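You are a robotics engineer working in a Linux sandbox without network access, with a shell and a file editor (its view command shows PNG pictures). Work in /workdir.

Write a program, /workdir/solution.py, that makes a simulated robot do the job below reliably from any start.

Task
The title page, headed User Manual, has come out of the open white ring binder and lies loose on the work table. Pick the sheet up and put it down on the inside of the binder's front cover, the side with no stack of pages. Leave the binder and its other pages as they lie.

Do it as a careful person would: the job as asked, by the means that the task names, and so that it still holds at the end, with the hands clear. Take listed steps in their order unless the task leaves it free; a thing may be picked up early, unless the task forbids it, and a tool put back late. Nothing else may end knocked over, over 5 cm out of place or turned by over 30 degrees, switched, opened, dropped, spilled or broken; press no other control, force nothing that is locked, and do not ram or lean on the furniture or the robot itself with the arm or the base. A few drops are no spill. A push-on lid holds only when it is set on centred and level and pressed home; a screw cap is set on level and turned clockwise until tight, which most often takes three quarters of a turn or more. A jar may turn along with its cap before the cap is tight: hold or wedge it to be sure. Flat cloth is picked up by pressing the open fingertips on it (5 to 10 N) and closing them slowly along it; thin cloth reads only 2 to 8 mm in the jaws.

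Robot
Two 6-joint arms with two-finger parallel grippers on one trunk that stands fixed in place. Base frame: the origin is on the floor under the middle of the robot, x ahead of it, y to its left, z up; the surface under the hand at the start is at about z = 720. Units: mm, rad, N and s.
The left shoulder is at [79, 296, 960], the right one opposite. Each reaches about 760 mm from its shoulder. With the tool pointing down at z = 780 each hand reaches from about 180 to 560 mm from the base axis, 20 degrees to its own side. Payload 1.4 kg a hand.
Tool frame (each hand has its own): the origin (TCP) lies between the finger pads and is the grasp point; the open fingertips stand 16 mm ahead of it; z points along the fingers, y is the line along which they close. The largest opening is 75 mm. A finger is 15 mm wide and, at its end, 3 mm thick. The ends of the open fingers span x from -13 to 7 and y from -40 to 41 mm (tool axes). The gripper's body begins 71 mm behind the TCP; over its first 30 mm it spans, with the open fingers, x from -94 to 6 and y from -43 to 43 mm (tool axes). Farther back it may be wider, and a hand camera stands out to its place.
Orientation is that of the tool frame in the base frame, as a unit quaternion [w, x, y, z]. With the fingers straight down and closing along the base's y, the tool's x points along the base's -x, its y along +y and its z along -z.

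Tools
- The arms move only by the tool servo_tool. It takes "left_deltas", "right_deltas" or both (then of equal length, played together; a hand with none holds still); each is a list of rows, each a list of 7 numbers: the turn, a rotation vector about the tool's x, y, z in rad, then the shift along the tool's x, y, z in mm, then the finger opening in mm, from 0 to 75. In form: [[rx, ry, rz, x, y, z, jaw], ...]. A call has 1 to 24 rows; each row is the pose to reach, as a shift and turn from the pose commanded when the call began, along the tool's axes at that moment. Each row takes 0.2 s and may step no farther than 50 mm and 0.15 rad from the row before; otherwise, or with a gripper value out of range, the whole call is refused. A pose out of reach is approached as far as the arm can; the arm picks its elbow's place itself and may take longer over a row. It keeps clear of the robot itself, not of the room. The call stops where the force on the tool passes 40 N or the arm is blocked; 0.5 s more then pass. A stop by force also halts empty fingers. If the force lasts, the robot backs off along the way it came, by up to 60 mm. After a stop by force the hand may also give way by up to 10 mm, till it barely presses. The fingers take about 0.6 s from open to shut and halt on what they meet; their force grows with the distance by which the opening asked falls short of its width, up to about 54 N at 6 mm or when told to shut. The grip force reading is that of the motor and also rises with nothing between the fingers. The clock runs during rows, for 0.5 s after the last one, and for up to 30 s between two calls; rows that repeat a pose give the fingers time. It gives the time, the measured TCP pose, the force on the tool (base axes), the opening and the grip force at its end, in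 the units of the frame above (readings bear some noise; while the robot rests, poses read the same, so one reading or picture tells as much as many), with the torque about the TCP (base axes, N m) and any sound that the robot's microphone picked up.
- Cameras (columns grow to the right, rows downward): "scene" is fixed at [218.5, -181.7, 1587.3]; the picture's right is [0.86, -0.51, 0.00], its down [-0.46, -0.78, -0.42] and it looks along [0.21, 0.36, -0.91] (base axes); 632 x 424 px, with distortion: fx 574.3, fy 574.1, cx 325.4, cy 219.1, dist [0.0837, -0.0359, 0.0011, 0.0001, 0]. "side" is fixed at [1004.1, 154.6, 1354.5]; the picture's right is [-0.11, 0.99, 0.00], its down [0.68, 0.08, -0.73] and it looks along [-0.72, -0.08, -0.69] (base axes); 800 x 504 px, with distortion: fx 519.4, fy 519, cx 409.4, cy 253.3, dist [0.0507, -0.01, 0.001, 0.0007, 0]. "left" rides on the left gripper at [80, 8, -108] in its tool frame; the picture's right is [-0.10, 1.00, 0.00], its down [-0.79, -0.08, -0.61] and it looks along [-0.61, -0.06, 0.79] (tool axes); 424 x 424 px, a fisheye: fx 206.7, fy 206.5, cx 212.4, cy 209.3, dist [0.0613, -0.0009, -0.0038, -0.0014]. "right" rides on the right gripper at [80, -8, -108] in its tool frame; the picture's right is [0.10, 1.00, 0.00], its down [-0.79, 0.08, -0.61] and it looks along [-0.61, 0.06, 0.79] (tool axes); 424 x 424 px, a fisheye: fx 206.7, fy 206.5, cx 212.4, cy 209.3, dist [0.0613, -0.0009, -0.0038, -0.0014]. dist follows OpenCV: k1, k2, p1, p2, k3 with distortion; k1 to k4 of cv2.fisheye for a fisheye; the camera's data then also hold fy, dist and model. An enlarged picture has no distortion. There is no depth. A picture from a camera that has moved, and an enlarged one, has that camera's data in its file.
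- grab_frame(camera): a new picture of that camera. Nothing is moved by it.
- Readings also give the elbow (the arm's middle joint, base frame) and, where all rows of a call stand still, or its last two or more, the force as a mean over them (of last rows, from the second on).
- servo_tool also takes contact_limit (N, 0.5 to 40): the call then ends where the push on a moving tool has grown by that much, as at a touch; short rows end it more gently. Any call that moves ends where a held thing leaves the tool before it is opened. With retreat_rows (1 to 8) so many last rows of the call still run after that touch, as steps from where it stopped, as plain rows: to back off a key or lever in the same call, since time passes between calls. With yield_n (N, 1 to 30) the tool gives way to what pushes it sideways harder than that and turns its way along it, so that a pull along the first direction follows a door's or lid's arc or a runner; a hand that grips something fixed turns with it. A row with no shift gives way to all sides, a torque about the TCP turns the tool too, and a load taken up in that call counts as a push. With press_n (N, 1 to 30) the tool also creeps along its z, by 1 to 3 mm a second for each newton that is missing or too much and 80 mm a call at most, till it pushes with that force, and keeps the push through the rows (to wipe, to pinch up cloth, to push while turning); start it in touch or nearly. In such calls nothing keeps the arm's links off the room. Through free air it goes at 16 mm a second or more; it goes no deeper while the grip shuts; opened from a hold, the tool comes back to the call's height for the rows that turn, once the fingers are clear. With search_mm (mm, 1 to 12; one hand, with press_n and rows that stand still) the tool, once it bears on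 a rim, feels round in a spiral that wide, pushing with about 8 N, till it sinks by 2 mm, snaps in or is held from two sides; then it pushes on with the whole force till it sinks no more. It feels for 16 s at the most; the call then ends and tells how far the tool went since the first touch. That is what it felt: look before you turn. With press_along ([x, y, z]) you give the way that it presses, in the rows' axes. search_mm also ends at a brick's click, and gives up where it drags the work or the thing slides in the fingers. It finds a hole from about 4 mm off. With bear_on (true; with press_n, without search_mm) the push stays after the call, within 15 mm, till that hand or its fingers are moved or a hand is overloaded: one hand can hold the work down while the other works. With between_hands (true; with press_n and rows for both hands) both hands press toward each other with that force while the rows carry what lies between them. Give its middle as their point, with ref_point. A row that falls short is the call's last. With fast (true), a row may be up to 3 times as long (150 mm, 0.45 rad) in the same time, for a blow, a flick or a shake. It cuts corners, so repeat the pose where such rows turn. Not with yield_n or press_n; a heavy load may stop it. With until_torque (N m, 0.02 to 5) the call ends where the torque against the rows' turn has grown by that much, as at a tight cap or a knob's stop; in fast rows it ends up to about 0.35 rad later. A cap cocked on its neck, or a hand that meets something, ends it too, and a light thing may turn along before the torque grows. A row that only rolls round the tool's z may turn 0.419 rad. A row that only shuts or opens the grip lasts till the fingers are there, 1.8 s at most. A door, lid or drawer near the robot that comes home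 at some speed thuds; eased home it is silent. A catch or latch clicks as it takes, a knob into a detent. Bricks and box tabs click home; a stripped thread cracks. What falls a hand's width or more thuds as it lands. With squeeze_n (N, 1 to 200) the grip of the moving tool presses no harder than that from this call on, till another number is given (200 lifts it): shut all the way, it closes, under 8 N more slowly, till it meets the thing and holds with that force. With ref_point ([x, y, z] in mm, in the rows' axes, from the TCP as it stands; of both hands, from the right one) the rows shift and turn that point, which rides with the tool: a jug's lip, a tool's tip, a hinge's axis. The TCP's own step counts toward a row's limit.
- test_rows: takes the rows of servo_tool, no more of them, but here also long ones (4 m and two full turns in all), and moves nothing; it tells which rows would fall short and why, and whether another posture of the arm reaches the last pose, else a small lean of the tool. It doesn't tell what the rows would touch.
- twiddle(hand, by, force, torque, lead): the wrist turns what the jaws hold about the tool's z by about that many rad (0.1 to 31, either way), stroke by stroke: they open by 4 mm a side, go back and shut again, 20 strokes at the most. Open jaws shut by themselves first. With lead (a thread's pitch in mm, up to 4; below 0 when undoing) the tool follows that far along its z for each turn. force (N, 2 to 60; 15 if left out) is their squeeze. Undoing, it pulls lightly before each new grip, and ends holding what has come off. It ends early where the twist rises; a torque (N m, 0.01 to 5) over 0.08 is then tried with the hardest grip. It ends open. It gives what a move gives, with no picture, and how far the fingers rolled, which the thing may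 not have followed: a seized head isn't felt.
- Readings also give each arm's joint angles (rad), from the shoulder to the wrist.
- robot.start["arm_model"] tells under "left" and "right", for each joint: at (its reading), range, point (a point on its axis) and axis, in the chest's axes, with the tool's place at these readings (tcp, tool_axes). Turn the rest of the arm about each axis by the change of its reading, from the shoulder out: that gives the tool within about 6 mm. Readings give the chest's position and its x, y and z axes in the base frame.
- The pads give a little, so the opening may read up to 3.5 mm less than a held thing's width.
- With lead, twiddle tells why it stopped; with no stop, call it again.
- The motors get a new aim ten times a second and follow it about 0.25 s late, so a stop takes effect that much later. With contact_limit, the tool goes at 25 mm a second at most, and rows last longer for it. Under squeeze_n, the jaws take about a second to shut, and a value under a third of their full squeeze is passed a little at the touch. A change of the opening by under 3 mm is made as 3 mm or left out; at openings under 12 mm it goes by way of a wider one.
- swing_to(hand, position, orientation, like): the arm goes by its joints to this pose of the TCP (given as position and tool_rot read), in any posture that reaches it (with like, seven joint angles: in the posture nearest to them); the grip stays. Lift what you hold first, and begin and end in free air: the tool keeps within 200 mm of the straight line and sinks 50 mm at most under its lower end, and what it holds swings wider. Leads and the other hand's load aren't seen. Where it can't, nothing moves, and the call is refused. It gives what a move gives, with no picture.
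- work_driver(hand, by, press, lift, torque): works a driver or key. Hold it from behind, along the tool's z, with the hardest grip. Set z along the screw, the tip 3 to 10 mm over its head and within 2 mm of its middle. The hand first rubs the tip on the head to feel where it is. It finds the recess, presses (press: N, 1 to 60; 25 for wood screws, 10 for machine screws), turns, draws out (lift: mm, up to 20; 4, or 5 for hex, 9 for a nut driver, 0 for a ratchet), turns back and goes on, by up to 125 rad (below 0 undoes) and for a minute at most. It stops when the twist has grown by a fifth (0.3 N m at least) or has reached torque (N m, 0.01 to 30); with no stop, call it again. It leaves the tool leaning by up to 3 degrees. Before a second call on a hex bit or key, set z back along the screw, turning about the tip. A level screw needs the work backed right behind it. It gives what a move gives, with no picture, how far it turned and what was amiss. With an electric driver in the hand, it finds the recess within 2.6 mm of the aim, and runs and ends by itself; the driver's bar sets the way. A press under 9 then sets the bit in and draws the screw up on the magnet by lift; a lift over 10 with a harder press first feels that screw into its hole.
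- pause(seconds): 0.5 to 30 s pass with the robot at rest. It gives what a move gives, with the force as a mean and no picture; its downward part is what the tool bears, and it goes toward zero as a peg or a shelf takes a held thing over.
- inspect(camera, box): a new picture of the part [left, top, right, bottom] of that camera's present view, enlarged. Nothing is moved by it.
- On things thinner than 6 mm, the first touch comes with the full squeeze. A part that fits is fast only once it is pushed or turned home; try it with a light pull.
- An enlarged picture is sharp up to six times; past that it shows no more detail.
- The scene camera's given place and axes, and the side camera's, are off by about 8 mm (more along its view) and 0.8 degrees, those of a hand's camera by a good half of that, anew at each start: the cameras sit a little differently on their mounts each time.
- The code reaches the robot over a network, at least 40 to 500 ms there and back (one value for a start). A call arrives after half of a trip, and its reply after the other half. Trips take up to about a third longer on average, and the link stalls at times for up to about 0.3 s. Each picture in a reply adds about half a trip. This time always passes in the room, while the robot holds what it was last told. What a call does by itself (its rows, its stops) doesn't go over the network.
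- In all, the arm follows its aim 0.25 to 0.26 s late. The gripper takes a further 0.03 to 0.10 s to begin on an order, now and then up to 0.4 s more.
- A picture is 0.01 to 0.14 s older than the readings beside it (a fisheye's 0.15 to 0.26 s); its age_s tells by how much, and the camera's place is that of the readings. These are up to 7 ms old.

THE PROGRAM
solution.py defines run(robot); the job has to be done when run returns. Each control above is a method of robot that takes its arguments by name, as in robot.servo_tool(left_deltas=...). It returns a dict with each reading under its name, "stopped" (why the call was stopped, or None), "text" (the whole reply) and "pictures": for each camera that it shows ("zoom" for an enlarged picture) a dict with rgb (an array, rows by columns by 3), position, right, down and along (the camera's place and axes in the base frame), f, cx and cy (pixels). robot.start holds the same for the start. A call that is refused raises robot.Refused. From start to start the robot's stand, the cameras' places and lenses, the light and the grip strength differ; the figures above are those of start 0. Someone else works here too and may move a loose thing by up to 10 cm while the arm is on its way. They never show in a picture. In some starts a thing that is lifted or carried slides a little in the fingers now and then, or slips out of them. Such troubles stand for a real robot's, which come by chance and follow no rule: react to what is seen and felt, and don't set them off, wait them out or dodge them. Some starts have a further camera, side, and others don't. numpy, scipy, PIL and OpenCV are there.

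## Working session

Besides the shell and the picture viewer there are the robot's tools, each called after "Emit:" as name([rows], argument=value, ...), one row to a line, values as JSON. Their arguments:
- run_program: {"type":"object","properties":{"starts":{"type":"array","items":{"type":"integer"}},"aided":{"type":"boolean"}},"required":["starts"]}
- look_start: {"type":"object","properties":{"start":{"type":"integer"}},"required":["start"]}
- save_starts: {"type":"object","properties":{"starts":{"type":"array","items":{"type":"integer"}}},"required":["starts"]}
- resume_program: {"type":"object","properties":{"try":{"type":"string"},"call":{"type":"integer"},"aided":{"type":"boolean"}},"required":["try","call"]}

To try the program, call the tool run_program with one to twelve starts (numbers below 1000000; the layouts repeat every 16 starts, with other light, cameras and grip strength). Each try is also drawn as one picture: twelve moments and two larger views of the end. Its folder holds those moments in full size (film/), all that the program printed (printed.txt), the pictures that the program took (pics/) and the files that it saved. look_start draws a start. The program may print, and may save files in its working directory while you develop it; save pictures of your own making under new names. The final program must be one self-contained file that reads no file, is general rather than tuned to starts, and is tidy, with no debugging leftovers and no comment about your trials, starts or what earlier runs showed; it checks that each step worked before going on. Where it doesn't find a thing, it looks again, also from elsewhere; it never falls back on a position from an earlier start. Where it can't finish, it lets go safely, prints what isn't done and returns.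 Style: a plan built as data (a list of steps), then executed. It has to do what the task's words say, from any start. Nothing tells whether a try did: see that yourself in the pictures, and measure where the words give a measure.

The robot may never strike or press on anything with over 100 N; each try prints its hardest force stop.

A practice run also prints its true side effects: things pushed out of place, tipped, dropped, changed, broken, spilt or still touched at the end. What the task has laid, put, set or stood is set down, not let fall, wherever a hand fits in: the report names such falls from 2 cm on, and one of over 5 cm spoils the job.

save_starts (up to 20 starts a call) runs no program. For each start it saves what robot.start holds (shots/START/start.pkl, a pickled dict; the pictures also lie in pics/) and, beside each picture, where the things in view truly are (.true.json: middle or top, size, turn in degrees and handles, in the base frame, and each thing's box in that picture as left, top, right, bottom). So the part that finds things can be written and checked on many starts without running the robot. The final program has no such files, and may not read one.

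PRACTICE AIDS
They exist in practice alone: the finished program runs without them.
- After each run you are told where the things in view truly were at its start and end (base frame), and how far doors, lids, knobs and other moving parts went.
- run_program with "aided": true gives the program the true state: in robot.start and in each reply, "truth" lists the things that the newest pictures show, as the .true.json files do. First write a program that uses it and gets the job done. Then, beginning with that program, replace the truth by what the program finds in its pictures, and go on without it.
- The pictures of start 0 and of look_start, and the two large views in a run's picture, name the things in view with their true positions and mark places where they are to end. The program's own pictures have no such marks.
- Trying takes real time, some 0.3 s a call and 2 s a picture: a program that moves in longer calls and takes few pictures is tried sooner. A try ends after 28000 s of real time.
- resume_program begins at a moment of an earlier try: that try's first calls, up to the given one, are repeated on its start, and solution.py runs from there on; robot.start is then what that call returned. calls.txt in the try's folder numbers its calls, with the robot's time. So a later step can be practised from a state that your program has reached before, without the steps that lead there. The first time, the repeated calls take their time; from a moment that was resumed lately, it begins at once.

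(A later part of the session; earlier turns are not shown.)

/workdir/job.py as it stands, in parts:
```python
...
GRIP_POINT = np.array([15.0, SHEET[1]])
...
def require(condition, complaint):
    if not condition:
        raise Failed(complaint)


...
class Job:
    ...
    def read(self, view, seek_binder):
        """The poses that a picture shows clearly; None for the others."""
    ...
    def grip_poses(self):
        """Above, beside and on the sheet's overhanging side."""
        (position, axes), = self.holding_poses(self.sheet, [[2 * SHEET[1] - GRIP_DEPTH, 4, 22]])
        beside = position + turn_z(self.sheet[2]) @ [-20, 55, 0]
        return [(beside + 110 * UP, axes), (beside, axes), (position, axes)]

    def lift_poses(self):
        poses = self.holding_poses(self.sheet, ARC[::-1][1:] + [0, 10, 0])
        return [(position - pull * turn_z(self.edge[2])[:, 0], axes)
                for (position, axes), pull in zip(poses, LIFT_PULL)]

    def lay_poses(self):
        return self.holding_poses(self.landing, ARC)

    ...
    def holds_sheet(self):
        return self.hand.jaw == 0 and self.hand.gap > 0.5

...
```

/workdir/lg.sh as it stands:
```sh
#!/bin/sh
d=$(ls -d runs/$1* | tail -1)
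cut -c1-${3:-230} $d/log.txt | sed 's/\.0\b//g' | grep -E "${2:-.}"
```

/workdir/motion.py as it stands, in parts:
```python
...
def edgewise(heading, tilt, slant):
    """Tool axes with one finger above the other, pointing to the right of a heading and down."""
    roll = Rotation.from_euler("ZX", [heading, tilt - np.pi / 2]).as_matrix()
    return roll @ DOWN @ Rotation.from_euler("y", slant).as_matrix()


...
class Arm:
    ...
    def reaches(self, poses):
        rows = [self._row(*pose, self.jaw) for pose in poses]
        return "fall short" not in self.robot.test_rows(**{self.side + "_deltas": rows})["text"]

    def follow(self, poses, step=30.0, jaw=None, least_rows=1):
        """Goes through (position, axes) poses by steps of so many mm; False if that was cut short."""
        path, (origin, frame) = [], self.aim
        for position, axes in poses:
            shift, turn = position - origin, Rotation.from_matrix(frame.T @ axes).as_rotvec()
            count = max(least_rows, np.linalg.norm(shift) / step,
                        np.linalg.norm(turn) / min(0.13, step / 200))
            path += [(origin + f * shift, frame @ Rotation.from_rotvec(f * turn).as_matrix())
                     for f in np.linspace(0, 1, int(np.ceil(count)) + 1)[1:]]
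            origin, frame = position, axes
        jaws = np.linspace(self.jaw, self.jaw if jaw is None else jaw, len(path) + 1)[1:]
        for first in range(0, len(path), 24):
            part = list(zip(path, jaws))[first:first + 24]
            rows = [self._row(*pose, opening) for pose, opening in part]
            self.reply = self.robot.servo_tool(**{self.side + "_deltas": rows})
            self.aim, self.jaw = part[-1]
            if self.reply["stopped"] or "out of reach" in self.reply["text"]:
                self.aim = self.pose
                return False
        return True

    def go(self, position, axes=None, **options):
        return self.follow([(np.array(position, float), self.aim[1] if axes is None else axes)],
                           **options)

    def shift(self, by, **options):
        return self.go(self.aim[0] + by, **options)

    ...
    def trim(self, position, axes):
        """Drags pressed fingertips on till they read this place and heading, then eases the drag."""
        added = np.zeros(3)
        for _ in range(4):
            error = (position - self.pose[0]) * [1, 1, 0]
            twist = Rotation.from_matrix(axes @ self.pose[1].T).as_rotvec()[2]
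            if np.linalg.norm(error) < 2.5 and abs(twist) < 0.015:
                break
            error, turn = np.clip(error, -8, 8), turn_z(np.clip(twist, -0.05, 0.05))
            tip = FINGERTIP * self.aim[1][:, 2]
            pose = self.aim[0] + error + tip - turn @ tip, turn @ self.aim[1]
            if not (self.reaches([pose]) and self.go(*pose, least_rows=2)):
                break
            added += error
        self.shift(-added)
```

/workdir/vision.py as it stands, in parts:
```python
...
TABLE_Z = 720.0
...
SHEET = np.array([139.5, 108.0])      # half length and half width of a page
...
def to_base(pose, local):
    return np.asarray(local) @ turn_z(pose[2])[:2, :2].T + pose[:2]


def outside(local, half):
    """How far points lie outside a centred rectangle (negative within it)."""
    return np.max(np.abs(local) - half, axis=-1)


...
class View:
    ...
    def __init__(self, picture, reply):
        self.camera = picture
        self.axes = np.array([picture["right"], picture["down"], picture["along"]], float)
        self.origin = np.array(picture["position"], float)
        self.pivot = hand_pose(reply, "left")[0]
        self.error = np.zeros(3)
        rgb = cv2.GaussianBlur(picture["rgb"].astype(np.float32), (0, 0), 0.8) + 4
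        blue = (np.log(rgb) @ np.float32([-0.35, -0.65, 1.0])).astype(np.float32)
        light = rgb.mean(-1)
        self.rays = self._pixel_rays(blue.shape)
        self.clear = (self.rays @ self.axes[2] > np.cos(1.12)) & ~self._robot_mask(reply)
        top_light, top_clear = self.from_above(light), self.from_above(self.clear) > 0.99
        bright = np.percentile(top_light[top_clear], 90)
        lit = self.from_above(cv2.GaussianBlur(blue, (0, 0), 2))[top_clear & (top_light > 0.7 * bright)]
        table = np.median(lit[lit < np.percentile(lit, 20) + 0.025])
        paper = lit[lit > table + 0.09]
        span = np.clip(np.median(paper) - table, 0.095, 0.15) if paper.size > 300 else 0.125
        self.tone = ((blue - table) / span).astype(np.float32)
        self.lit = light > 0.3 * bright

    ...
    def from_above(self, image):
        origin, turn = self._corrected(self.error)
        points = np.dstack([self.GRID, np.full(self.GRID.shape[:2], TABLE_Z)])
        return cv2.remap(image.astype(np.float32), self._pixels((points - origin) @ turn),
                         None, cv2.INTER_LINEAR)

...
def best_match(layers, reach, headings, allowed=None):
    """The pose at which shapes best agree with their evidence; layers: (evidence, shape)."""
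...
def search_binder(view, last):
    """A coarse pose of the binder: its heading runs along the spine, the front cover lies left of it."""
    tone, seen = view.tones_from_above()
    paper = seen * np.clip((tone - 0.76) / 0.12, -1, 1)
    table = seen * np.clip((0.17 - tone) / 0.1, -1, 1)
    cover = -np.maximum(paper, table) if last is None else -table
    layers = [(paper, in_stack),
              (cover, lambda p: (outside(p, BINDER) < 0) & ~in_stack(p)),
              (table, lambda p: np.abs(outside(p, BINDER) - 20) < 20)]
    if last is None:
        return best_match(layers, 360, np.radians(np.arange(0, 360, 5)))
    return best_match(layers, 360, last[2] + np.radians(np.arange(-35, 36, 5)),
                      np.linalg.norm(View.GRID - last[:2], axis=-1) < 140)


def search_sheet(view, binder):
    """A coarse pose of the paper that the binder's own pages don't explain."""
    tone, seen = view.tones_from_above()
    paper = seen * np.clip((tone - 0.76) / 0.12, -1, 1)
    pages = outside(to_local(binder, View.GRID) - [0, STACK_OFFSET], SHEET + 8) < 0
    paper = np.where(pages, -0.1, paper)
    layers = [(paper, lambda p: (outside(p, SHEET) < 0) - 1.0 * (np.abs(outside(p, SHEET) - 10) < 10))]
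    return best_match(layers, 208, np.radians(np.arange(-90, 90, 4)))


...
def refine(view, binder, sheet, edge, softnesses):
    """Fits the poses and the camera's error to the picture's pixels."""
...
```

```bash
cd /workdir && cat job.py
```

```text
VIEW_Z = TABLE_Z + 230.0
HOVER = 100.0
CLEAR_OF_TRUNK = 335.0                # the least x at which the hand is free to work
SLIDE_LAG = 6.0                       # by which the joints' friction shortens a slide
GRIP_REACH = 495.0                    # from the arm's axis to where the sheet is taken
GRIP_TURN = np.radians(47)            # between the sheet and the table's edge there
OVERHANG = 36.0                       # of the gripped point beyond the table's edge
GRIP_POINT = np.array([15.0, SHEET[1]])
GRIP_DEPTH = 14.0
GOAL = np.array([0.0, 136.0, 0.0])    # the sheet's pose in the binder's frame
RING_MARGIN = 21.0                    # farther from the rings while it is laid
# The hand's way while the sheet unrolls from its free edge: distance, height, tilt in degrees.
ARC = np.array([[45, 245, 82], [50, 225, 80], [75, 200, 73], [102, 175, 64], [136, 138, 53],
                [170, 96, 41], [192, 55, 29], [200, 26, 22]], float)
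LIFT_PULL = [0, 0, 15, 45, 85, 125, 145]      # along the table's edge, to stay in reach

Sight = namedtuple("Sight", "binder sheet edge")
Step = namedtuple("Step", "name action retry_from")


class Failed(Exception):
    """A step didn't have the effect that it should have."""


def require(condition, complaint):
    if not condition:
        raise Failed(complaint)


def outline(pose, half):
    """Points all round a rectangle."""
    t = np.linspace(-1, 1, 15)
    one = np.ones_like(t)
    unit = np.concatenate([np.stack(p, -1) for p in ((t, one), (t, -one), (one, t), (-one, t))])
    return to_base(pose, unit * half)


def relative(frame, pose):
    """A rectangle's pose in the frame of another pose."""
    return np.append(to_local(frame, pose[:2]), wrap(pose[2] - frame[2], np.pi))


def absolute(frame, pose):
    return np.append(to_base(frame, pose[:2]), frame[2] + pose[2])


def close(offset, distance, degrees):
    return np.linalg.norm(offset[:2]) < distance and abs(offset[2]) < np.radians(degrees)


class Job:
    """The steps of the job, and what is known of the things' poses (x, y, heading)."""

    def __init__(self, robot):
        self.robot = robot
        self.hand = Arm(robot, "left")
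        self.binder = self.sheet = self.edge = None
        self.goal = self.landing = None
        self.slant = 0.0

    # Looking

    def picture(self):
        return View(self.robot.grab_frame(camera="left")["pictures"]["left"], self.hand.reply)

    def rise(self):
        x, y, z = self.hand.aim[0]
        if z < TABLE_Z + 0.9 * HOVER:
            self.hand.go([max(x, CLEAR_OF_TRUNK), y, TABLE_Z + HOVER], step=15)
        self.hand.check_aim()

    def view_toward(self, xy, yaw_offset=0.0):
        """A picture from above, taken with shut fingers so that they hide little."""
        yaw, distance = bearing(xy)
        lean = np.clip((distance - 490) / 10, 0, 20)
        radius = np.clip(distance - 30, 300, 410 + 3.5 * lean)
        position = [*(SHOULDER + radius * turn_z(yaw)[:2, 0]), VIEW_Z]
        self.rise()
        self.hand.go(position, leaning(yaw + yaw_offset, np.radians(lean)), jaw=0, step=40)
        self.hand.rest()
        return self.picture()

    def read(self, view, seek_binder):
        """The poses that a picture shows clearly; None for the others."""
        binder, view.error = self.binder, np.zeros(3)
        if seek_binder:
            binder = refine(view, search_binder(view, binder), None, None, [14, 6])[0]
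        sheet = search_sheet(view, binder)
        for softnesses in ([14, 8], [5, 3]):
            edge = find_edge(view)
            binder, sheet = refine(view, binder, sheet, self.edge if edge is None else edge, softnesses)
        sheet[2] = GRIP_TURN + wrap(sheet[2] - GRIP_TURN, np.pi)
        shares = agreement(view, binder, sheet)
        if np.linalg.norm(view.error[:2]) > np.radians(9) or abs(view.error[2]) > 25:
            return Sight(None, None, None)
        return Sight(binder if shares["binder"][0] > 0.3 and shares["binder"][1] > 0.85 else None,
                     sheet if shares["sheet"][0] > 0.45 and shares["sheet"][1] > 0.85 else None,
                     find_edge(view))

    def note(self, sight):
        for name, pose in sight._asdict().items():
            if pose is not None:
                setattr(self, name, pose)

    def survey(self):
        binder_seen, self.sheet = False, None
        for xy in ([450, 60], [480, 330], [620, 200], [350, 100], [400, 480], [600, 0]):
            sight = self.read(self.view_toward(np.array(xy, float)), True)
            binder_seen |= sight.binder is not None
            if binder_seen:
                self.note(sight)
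                if self.sheet is not None and self.edge is not None:
                    return
        raise Failed("the binder, the sheet and the table's edge were not all found")

    def look_at_sheet(self):
        for yaw_offset in (-0.3, 0.2, -0.7):
            view = self.view_toward(self.sheet[:2], yaw_offset)
            sight = self.read(view, False)
            if sight.binder is None and (sought := self.read(view, True)).binder is not None:
                sight = sought
            if sight.sheet is not None:
                return self.note(sight)
        raise Failed("the sheet is no longer where it was")

    def look_at_cover(self):
        for yaw_offset in (0.0, 0.5, -0.4):
            sight = self.read(self.view_toward(to_base(self.binder, [40, 110]), yaw_offset), True)
            if sight.binder is not None:
                self.binder, self.goal = sight.binder, absolute(sight.binder, GOAL)
                return sight
        raise Failed("the binder is no longer where it was")

    # Sliding

    def clearance(self, sheet):
        return outside(to_local(self.binder, outline(sheet, SHEET)), BINDER).min()

    def sheet_path(self, target):
        """Poses from the sheet's to the target that keep it off the binder's rim."""
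        path = np.linspace(self.sheet, target, 2 + int(np.linalg.norm(target[:2] - self.sheet[:2]) / 28))
        wanted = min(35.0, self.clearance(path[0]), self.clearance(path[-1]))
        for pose in path[1:-1] if wanted > 0 else []:
            away = (pose[:2] - self.binder[:2]) / np.linalg.norm(pose[:2] - self.binder[:2])
            while self.clearance(pose) < wanted:
                pose[:2] += 3 * away
        return path

    def finger_way(self, path):
        """The way of the point to press on, for as long as it stays on the table or on the cover."""
        spots = np.stack(np.meshgrid(np.linspace(-1, 1, 41), np.linspace(-1, 1, 31)), -1)
        spots = spots.reshape(-1, 2) * (SHEET - 14)
        tips = np.array([to_base(pose, spots) for pose in path])
        in_binder = to_local(self.binder, tips)
        to_rim = outside(in_binder, BINDER)
        surfaces = [to_rim > 30, (to_rim < -20) & (in_binder[..., 1] > 75)]
        steps = np.cumprod(surfaces, axis=1).sum(1).max(0)
        require(steps.max() > 1, "the sheet lies where it can't be slid")
        farthest = bearing(tips)[1].max(0)
        excesses = [(1, np.linalg.norm(spots, axis=1)),
                    (6, outside(spots, SHEET - 35)),
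                    (3, farthest - 570), (20, farthest - 640),
                    (5, CLEAR_OF_TRUNK - tips[..., 0].min(0)),
                    (10, to_local(self.edge, tips)[..., 1].max(0) + 50),
                    (40, len(path) - steps), (1e4, 2 - steps)]
        best = np.argmin(sum(weight * np.maximum(excess, 0) for weight, excess in excesses))
        return tips[:steps[best], best]

    def press(self, touch, lightly):
        """Sets the hovering fingertips down with a few newtons; gives the aim's offset from the touch."""
        hand = self.hand
        hand.shift((touch - hand.pose[0]) * [1, 1, 0] - (HOVER - 25) * UP, step=12)
        slack, idle = hand.aim[0] - hand.pose[0], hand.lift_force
        for depth in range(0 if lightly else 5, 36, 5):
            hand.go(touch + slack - depth * UP, step=6)
            held_up = (hand.pose[0] + slack - hand.aim[0])[2]
            if held_up > 17 or (held_up > 4 and hand.lift_force - idle > 4):
                if lightly:
                    hand.shift((held_up - 3) * UP)
                return hand.aim[0] - touch
        raise Failed("the fingertips felt no table")

    def slide(self, target, exactly=False):
        """Moves the sheet toward a pose with the shut fingertips, unless it isn't where expected."""
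        hand, path = self.hand, self.sheet_path(target)
        tips = self.finger_way(path)
        turns = path[:len(tips), 2] - path[0, 2]
        directions, distances = bearing(tips)
        yaw = np.mean((directions - turns)[[0, -1]])
        lean = np.radians(np.clip((distances.max() - 465) / 4.4, 10, 41))
        on_cover = outside(to_local(self.binder, tips[0]), BINDER) < 0
        frames = [leaning(yaw + turn, lean) for turn in turns]
        poses = [(np.append(tip, COVER_Z if on_cover else TABLE_Z) - FINGERTIP * axes[:, 2], axes)
                 for tip, axes in zip(tips, frames)]
        touch, axes = poses[0]
        require(hand.go(touch + HOVER * UP, axes, jaw=0), "the hand can't get over the sheet")
        seen = self.read(self.picture(), False).sheet
        if seen is not None and not close(relative(self.sheet, seen), 30, 10):
            self.sheet = seen
            return
        offset, start = self.press(touch, lightly=on_cover), hand.pose
        arrived = hand.follow([(position + offset, axes) for position, axes in poses[1:]],
                              step=10, least_rows=2)
        hand.rest()
        if exactly and arrived:
            hand.trim(start[0] + poses[-1][0] - touch, turn_z(turns[-1]) @ start[1])
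        self.sheet = path[len(tips) - 1]
        hand.shift((25 - offset[2]) * UP, step=5)

    def edge_pose(self):
        """The gripped point's pose when the sheet's left side stands out over the table's edge."""
        along, across = to_local(self.edge, SHOULDER)
        along += np.sqrt(max(GRIP_REACH ** 2 - (OVERHANG - across) ** 2, 0))
        return absolute(self.edge, [along, OVERHANG, GRIP_TURN])

    def ready_to_take(self, tolerance):
        wanted, point = self.edge_pose(), to_base(self.sheet, GRIP_POINT)
        along, out = to_local(self.edge, point) - to_local(self.edge, wanted[:2])
        misses = [along / 22, (out - 2) / 12, (self.sheet[2] - wanted[2]) / np.radians(7)]
        return np.abs(misses).max() < tolerance

    def slide_to_edge(self):
        for _ in range(8):
            self.look_at_sheet()
            if self.ready_to_take(1.0):
                return
            target = absolute(self.edge_pose(), [*-GRIP_POINT, 0])
            way = target[:2] - self.sheet[:2]
            if np.linalg.norm(way) > 150:
                target[:2] += turn_z(self.edge[2])[:2, :2] @ [40, -75]
            else:
                target[:2] += SLIDE_LAG * way / max(np.linalg.norm(way), SLIDE_LAG)
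            self.slide(target)
        raise Failed("the sheet did not come to lie over the table's edge")

    # Carrying

    def holding_poses(self, sheet, rows):
        """Hand poses that hold the sheet's left side while its right side stays as in this pose."""
        return [(np.append(to_base(sheet, [GRIP_POINT[0], distance - SHEET[1]]), TABLE_Z + height),
                 edgewise(sheet[2], np.radians(tilt), self.slant)) for distance, height, tilt in rows]

    def grip_poses(self):
        """Above, beside and on the sheet's overhanging side."""
        (position, axes), = self.holding_poses(self.sheet, [[2 * SHEET[1] - GRIP_DEPTH, 4, 22]])
        beside = position + turn_z(self.sheet[2]) @ [-20, 55, 0]
        return [(beside + 110 * UP, axes), (beside, axes), (position, axes)]

    def lift_poses(self):
        poses = self.holding_poses(self.sheet, ARC[::-1][1:] + [0, 10, 0])
        return [(position - pull * turn_z(self.edge[2])[:, 0], axes)
                for (position, axes), pull in zip(poses, LIFT_PULL)]

    def lay_poses(self):
        return self.holding_poses(self.landing, ARC)

    @staticmethod
    def leaving_poses(sheet, position, axes):
        """Off the side of a sheet that has been let go, then up."""
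        return [(position + turn_z(sheet[2]) @ shift, axes) for shift in ([5, 60, 8], [15, 75, 85])]

    def plan_carry(self):
        """Chooses how to hold the sheet and where to land it so that the whole way is in reach."""
        square = np.clip(self.sheet[2] - np.radians(62), np.radians(-22), np.radians(-10))
        for along in (0, 15, 30, 45):
            self.landing = absolute(self.goal, [along, RING_MARGIN, 0])
            for self.slant in square + np.radians([0, -5, 5, -10]):
                position, axes = self.lay_poses()[-1]
                leaving = self.leaving_poses(self.landing, position - [12, 0, 0], axes)
                if self.hand.reaches(self.grip_poses() + self.lift_poses() + self.lay_poses() + leaving):
                    return
        raise Failed("the way from the table's edge to the cover is out of reach")

    def holds_sheet(self):
        return self.hand.jaw == 0 and self.hand.gap > 0.5

    def take(self):
        hand = self.hand
        self.look_at_cover()
        self.look_at_sheet()
        require(self.ready_to_take(1.6), "the sheet no longer lies over the table's edge")
        self.plan_carry()
        above, beside, grip = self.grip_poses()
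        require(hand.go(*above, jaw=75) and hand.go(*beside, step=20), "the hand can't get beside the sheet")
        hand.settle(beside[0])
        require(hand.shift(grip[0] - beside[0], step=10), "the fingers were stopped short of the sheet")
        hand.settle(grip[0])
        hand.shift(26 * UP, jaw=0, least_rows=8)
        hand.rest(2)
        require(self.holds_sheet(), "the fingers shut on nothing")

    def lift(self):
        arrived = self.hand.follow(self.lift_poses(), step=20)
        require(self.holds_sheet(), "the sheet slipped out of the fingers")
        require(arrived, "the hand was stopped")

    def carry(self):
        position, axes = self.lay_poses()[0]
        arrived = self.hand.follow([(position + 15 * UP, axes), (position, axes)], step=25)
        require(self.holds_sheet(), "the sheet slipped out of the fingers")
        require(arrived, "the hand was stopped")
        self.sheet = self.landing

    def lay(self):
        """Lets the hanging sheet's free edge touch, then unrolls the sheet from there."""
        hand, poses = self.hand, self.lay_poses()
        slack = hand.aim[0] - hand.pose[0]
        hand.follow([(position + slack, axes) for position, axes in poses[1:]], step=15)
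        require(self.holds_sheet(), "the sheet slipped out of the fingers")
        hand.settle(poses[-1][0])

    def let_go(self):
        hand = self.hand
        hand.shift(np.zeros(3), jaw=16, least_rows=4)
        require(hand.gap > 10, "the fingers did not open")
        aside, above = self.leaving_poses(self.sheet, *hand.aim)
        require(hand.go(*aside, step=10) or hand.go(aside[0] + [30, 0, 0], step=10),
                "the fingers can't get off the sheet")
        hand.go(*above, step=20)

    def straighten(self):
        for nudges_left in range(4, -1, -1):
            self.sheet = self.look_at_cover().sheet
            require(self.sheet is not None, "the sheet is not seen on the cover")
            offset = relative(self.goal, self.sheet)
            if close(offset, 7, 2) or (nudges_left == 0 and close(offset, 20, 6)):
                return
            require(nudges_left and close(offset, 130, 45), "the sheet does not lie on the cover")
            self.slide(np.append(self.goal[:2], self.sheet[2] - offset[2]), exactly=True)

    # Before and after

    def park_right_hand(self):
        Arm(self.robot, "right").go([250, -420, 980], DOWN, step=45)
        self.hand.rest()

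    def withdraw(self):
        self.rise()
        self.hand.go([330, 330, VIEW_Z + 20], DOWN, step=40)

    def make_safe(self):
        """Lays down a sheet that is still held, and lifts the hand off the table."""
        hand = self.hand
        if self.holds_sheet():
            for position, axes in self.holding_poses(self.sheet, ARC):
                if position[2] < hand.pose[0][2] + 20:
                    hand.go(position, axes, step=20)
            hand.shift(np.zeros(3), jaw=16, least_rows=4)
            hand.follow(self.leaving_poses(self.sheet, *hand.aim), step=10)
        self.rise()


PLAN = [
    Step("move the right hand aside", Job.park_right_hand, 0),
    Step("find the binder, the sheet and the table's edge", Job.survey, 1),
    Step("slide the sheet part way over the table's edge", Job.slide_to_edge, 1),
    Step("take the sheet by its faces", Job.take, 1),
    Step("lift the sheet", Job.lift, 1),
    Step("carry it over the front cover", Job.carry, 1),
    Step("lay it down", Job.lay, 1),
    Step("let go of it", Job.let_go, 1),
    Step("set it square on the cover", Job.straighten, 1),
    Step("move the hand clear", Job.withdraw, 9),
]
RETRIES = 5


def run(robot):
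    job, index, retries = Job(robot), 0, RETRIES
    while index < len(PLAN):
        step = PLAN[index]
        try:
            step.action(job)
            index += 1
        except (Failed, robot.Refused) as failure:
            print(f"Could not {step.name}: {failure}.")
            job.make_safe()
            if retries == 0:
                job.withdraw()
                print("Not done: " + "; ".join(left.name for left in PLAN[index:-1]) + ".")
                return
            index, retries = step.retry_from, retries - 1
    print("The title page lies on the inside of the front cover.")
```

```bash
cd /workdir && cat mk.sh && python - <<'EOF'
import re
v=open('vision.py').read()
if not v.startswith('"""'):
    v='''"""Puts the loose title page on the inside of the ring binder's front cover.

A sheet can't be pinched off a bare top. So the left hand slides it part way over the table's
edge, takes it there by its faces, carries it hanging, unrolls it on the cover and nudges it square.
Everything is found in pictures of that hand's camera. Units: mm, rad, N.
"""
'''+v
open('vision.py','w').write(v)
EOF
./mk.sh; awk 'length>100{print FILENAME": "FNR": "length}' vision.py motion.py job.py; ls runs | tail -5; ./lg.sh 020 "Could|sheet|binder" 160 | head -80
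```

```text
#!/bin/sh
cat vision.py motion.py job.py $1 > solution.py && python -c "import ast;ast.parse(open('solution.py').read())"
vision.py: 71: 104
vision.py: 169: 105
vision.py: 189: 103
motion.py: 56: 102
motion.py: 99: 101
job.py: 93: 104
job.py: 143: 105
job.py: 152: 101
job.py: 172: 106
job.py: 186: 101
job.py: 243: 102
job.py: 272: 105
job.py: 286: 109
job.py: 288: 104
019_start19
020_start20
020_start21
020_start22
020_start23
LOOK 3 look_at_sheet B=(403 -8 6.2) S=(750 163 6.5) rel=(364 133 0.3) E=(884 526 -0.5) [[0.5, 1], [0.87, 1]] err [-0.3, -2.7] 0.6 | dB (3 -2 0.6) dS (-1 3 0
LOOK 5 look_at_sheet B=(402 -8 6.2) S=(832 154 9.2) rel=(445 115 3) E=(884 525 -0.8) [[0.49, 0.99], [0.82, 1]] err [-0.3, -2.6] -0.4 | dB (2 -2 0.6) dS (-3 
LOOK 7 look_at_sheet B=(404 -9 6.1) S=(588 401 45.4) rel=(227 388 39.3) E=(722 526 -0.8) [[0.48, 0.99], [0.86, 0.99]] err [0.3, -2.6] -0.5 | dB  dS (-2 -1 0.5) 
LOOK 9 look_at_sheet B=(406 -9 6.2) S=(543 479 45.2) rel=(189 471 39) E=(354 530 -0) [[0.4, 1], [0.83, 0.92]] err [0.5, -2.7] -1.9 | dB  dS (-1 -0 1.3) tr
LOOK 11 look_at_sheet B=(407 -8 6.3) S=(543 481 45.3) rel=(189 471 39) E=(356 530 0) [[0.4, 1], [0.85, 0.92]] err [0.7, -2.7] -1.1 | dB  dS (-1 1 1.4) tru
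```

```bash
cd /workdir && python - <<'EOF'
def sub(fn, pairs):
    s=open(fn).read()
    for a,b in pairs:
        assert s.count(a)==1,(fn,a,s.count(a))
        s=s.replace(a,b)
    open(fn,'w').write(s)

sub('vision.py',[
('''        lit = self.from_above(cv2.GaussianBlur(blue, (0, 0), 2))[top_clear & (top_light > 0.7 * bright)]
''','''        top_blue = self.from_above(cv2.GaussianBlur(blue, (0, 0), 2))
        lit = top_blue[top_clear & (top_light > 0.7 * bright)]
'''),
('''    """A coarse pose of the binder: its heading runs along the spine, the front cover lies left of it."""
''','''    """A coarse pose of the binder, heading along the spine with the front cover to its left."""
'''),
('''    layers = [(paper, lambda p: (outside(p, SHEET) < 0) - 1.0 * (np.abs(outside(p, SHEET) - 10) < 10))]
    return best_match(layers, 208, np.radians(np.arange(-90, 90, 4)))
''','''
    def shape(local):
        distance = outside(local, SHEET)
        return (distance < 0) - 1.0 * (np.abs(distance - 10) < 10)

    return best_match([(paper, shape)], 208, np.radians(np.arange(-90, 90, 4)))
'''),
])
sub('motion.py',[
('''        """Goes through (position, axes) poses by steps of so many mm; False if that was cut short."""
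''','''        """Goes through (position, axes) poses by steps of so many mm; False if cut short."""
'''),
('''        """Drags pressed fingertips on till they read this place and heading, then eases the drag."""
''','''        """Drags pressed fingertips on till they read this place and heading, then eases off."""
'''),
])
sub('job.py',[
('''            binder, sheet = refine(view, binder, sheet, self.edge if edge is None else edge, softnesses)
''','''            edge = self.edge if edge is None else edge
            binder, sheet = refine(view, binder, sheet, edge, softnesses)
'''),
('''        path = np.linspace(self.sheet, target, 2 + int(np.linalg.norm(target[:2] - self.sheet[:2]) / 28))
''','''        length = np.linalg.norm(target[:2] - self.sheet[:2])
        path = np.linspace(self.sheet, target, 2 + int(length / 28))
'''),
('''        """The way of the point to press on, for as long as it stays on the table or on the cover."""
''','''        """The way of the point to press on, for as long as it stays on one surface."""
'''),
('''        """Sets the hovering fingertips down with a few newtons; gives the aim's offset from the touch."""
''','''        """Sets the hovering fingertips down with a few newtons; gives the aim's offset then."""
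'''),
('''        """Moves the sheet toward a pose with the shut fingertips, unless it isn't where expected."""
''','''        """Moves the sheet toward a pose with the shut fingertips, unless it has been moved."""
'''),
('''        return [(np.append(to_base(sheet, [GRIP_POINT[0], distance - SHEET[1]]), TABLE_Z + height),
                 edgewise(sheet[2], np.radians(tilt), self.slant)) for distance, height, tilt in rows]
''','''        return [(np.append(to_base(sheet, [GRIP_POINT[0], distance - SHEET[1]]), TABLE_Z + height),
                 edgewise(sheet[2], np.radians(tilt), self.slant))
                for distance, height, tilt in rows]
'''),
('''                if self.hand.reaches(self.grip_poses() + self.lift_poses() + self.lay_poses() + leaving):
''','''                way = self.grip_poses() + self.lift_poses() + self.lay_poses() + leaving
                if self.hand.reaches(way):
'''),
('''        require(hand.go(*above, jaw=75) and hand.go(*beside, step=20), "the hand can't get beside the sheet")
''','''        require(hand.go(*above, jaw=75) and hand.go(*beside, step=20),
                "the hand can't get beside the sheet")
'''),
('''        require(hand.shift(grip[0] - beside[0], step=10), "the fingers were stopped short of the sheet")
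''','''        require(hand.shift(grip[0] - beside[0], step=10),
                "the fingers were stopped short of the sheet")
'''),
('''        if self.holds_sheet():
            for position''','''        if self.landing is not None and self.sheet is not None and self.holds_sheet():
            for position'''),
])
EOF
./mk.sh; awk 'length>100{print FILENAME": "FNR": "length}' solution.py; python -m pyflakes solution.py 2>&1 | head; cp solution.py final_v1.py
```

```text
python3.13: No module named pyflakes
```

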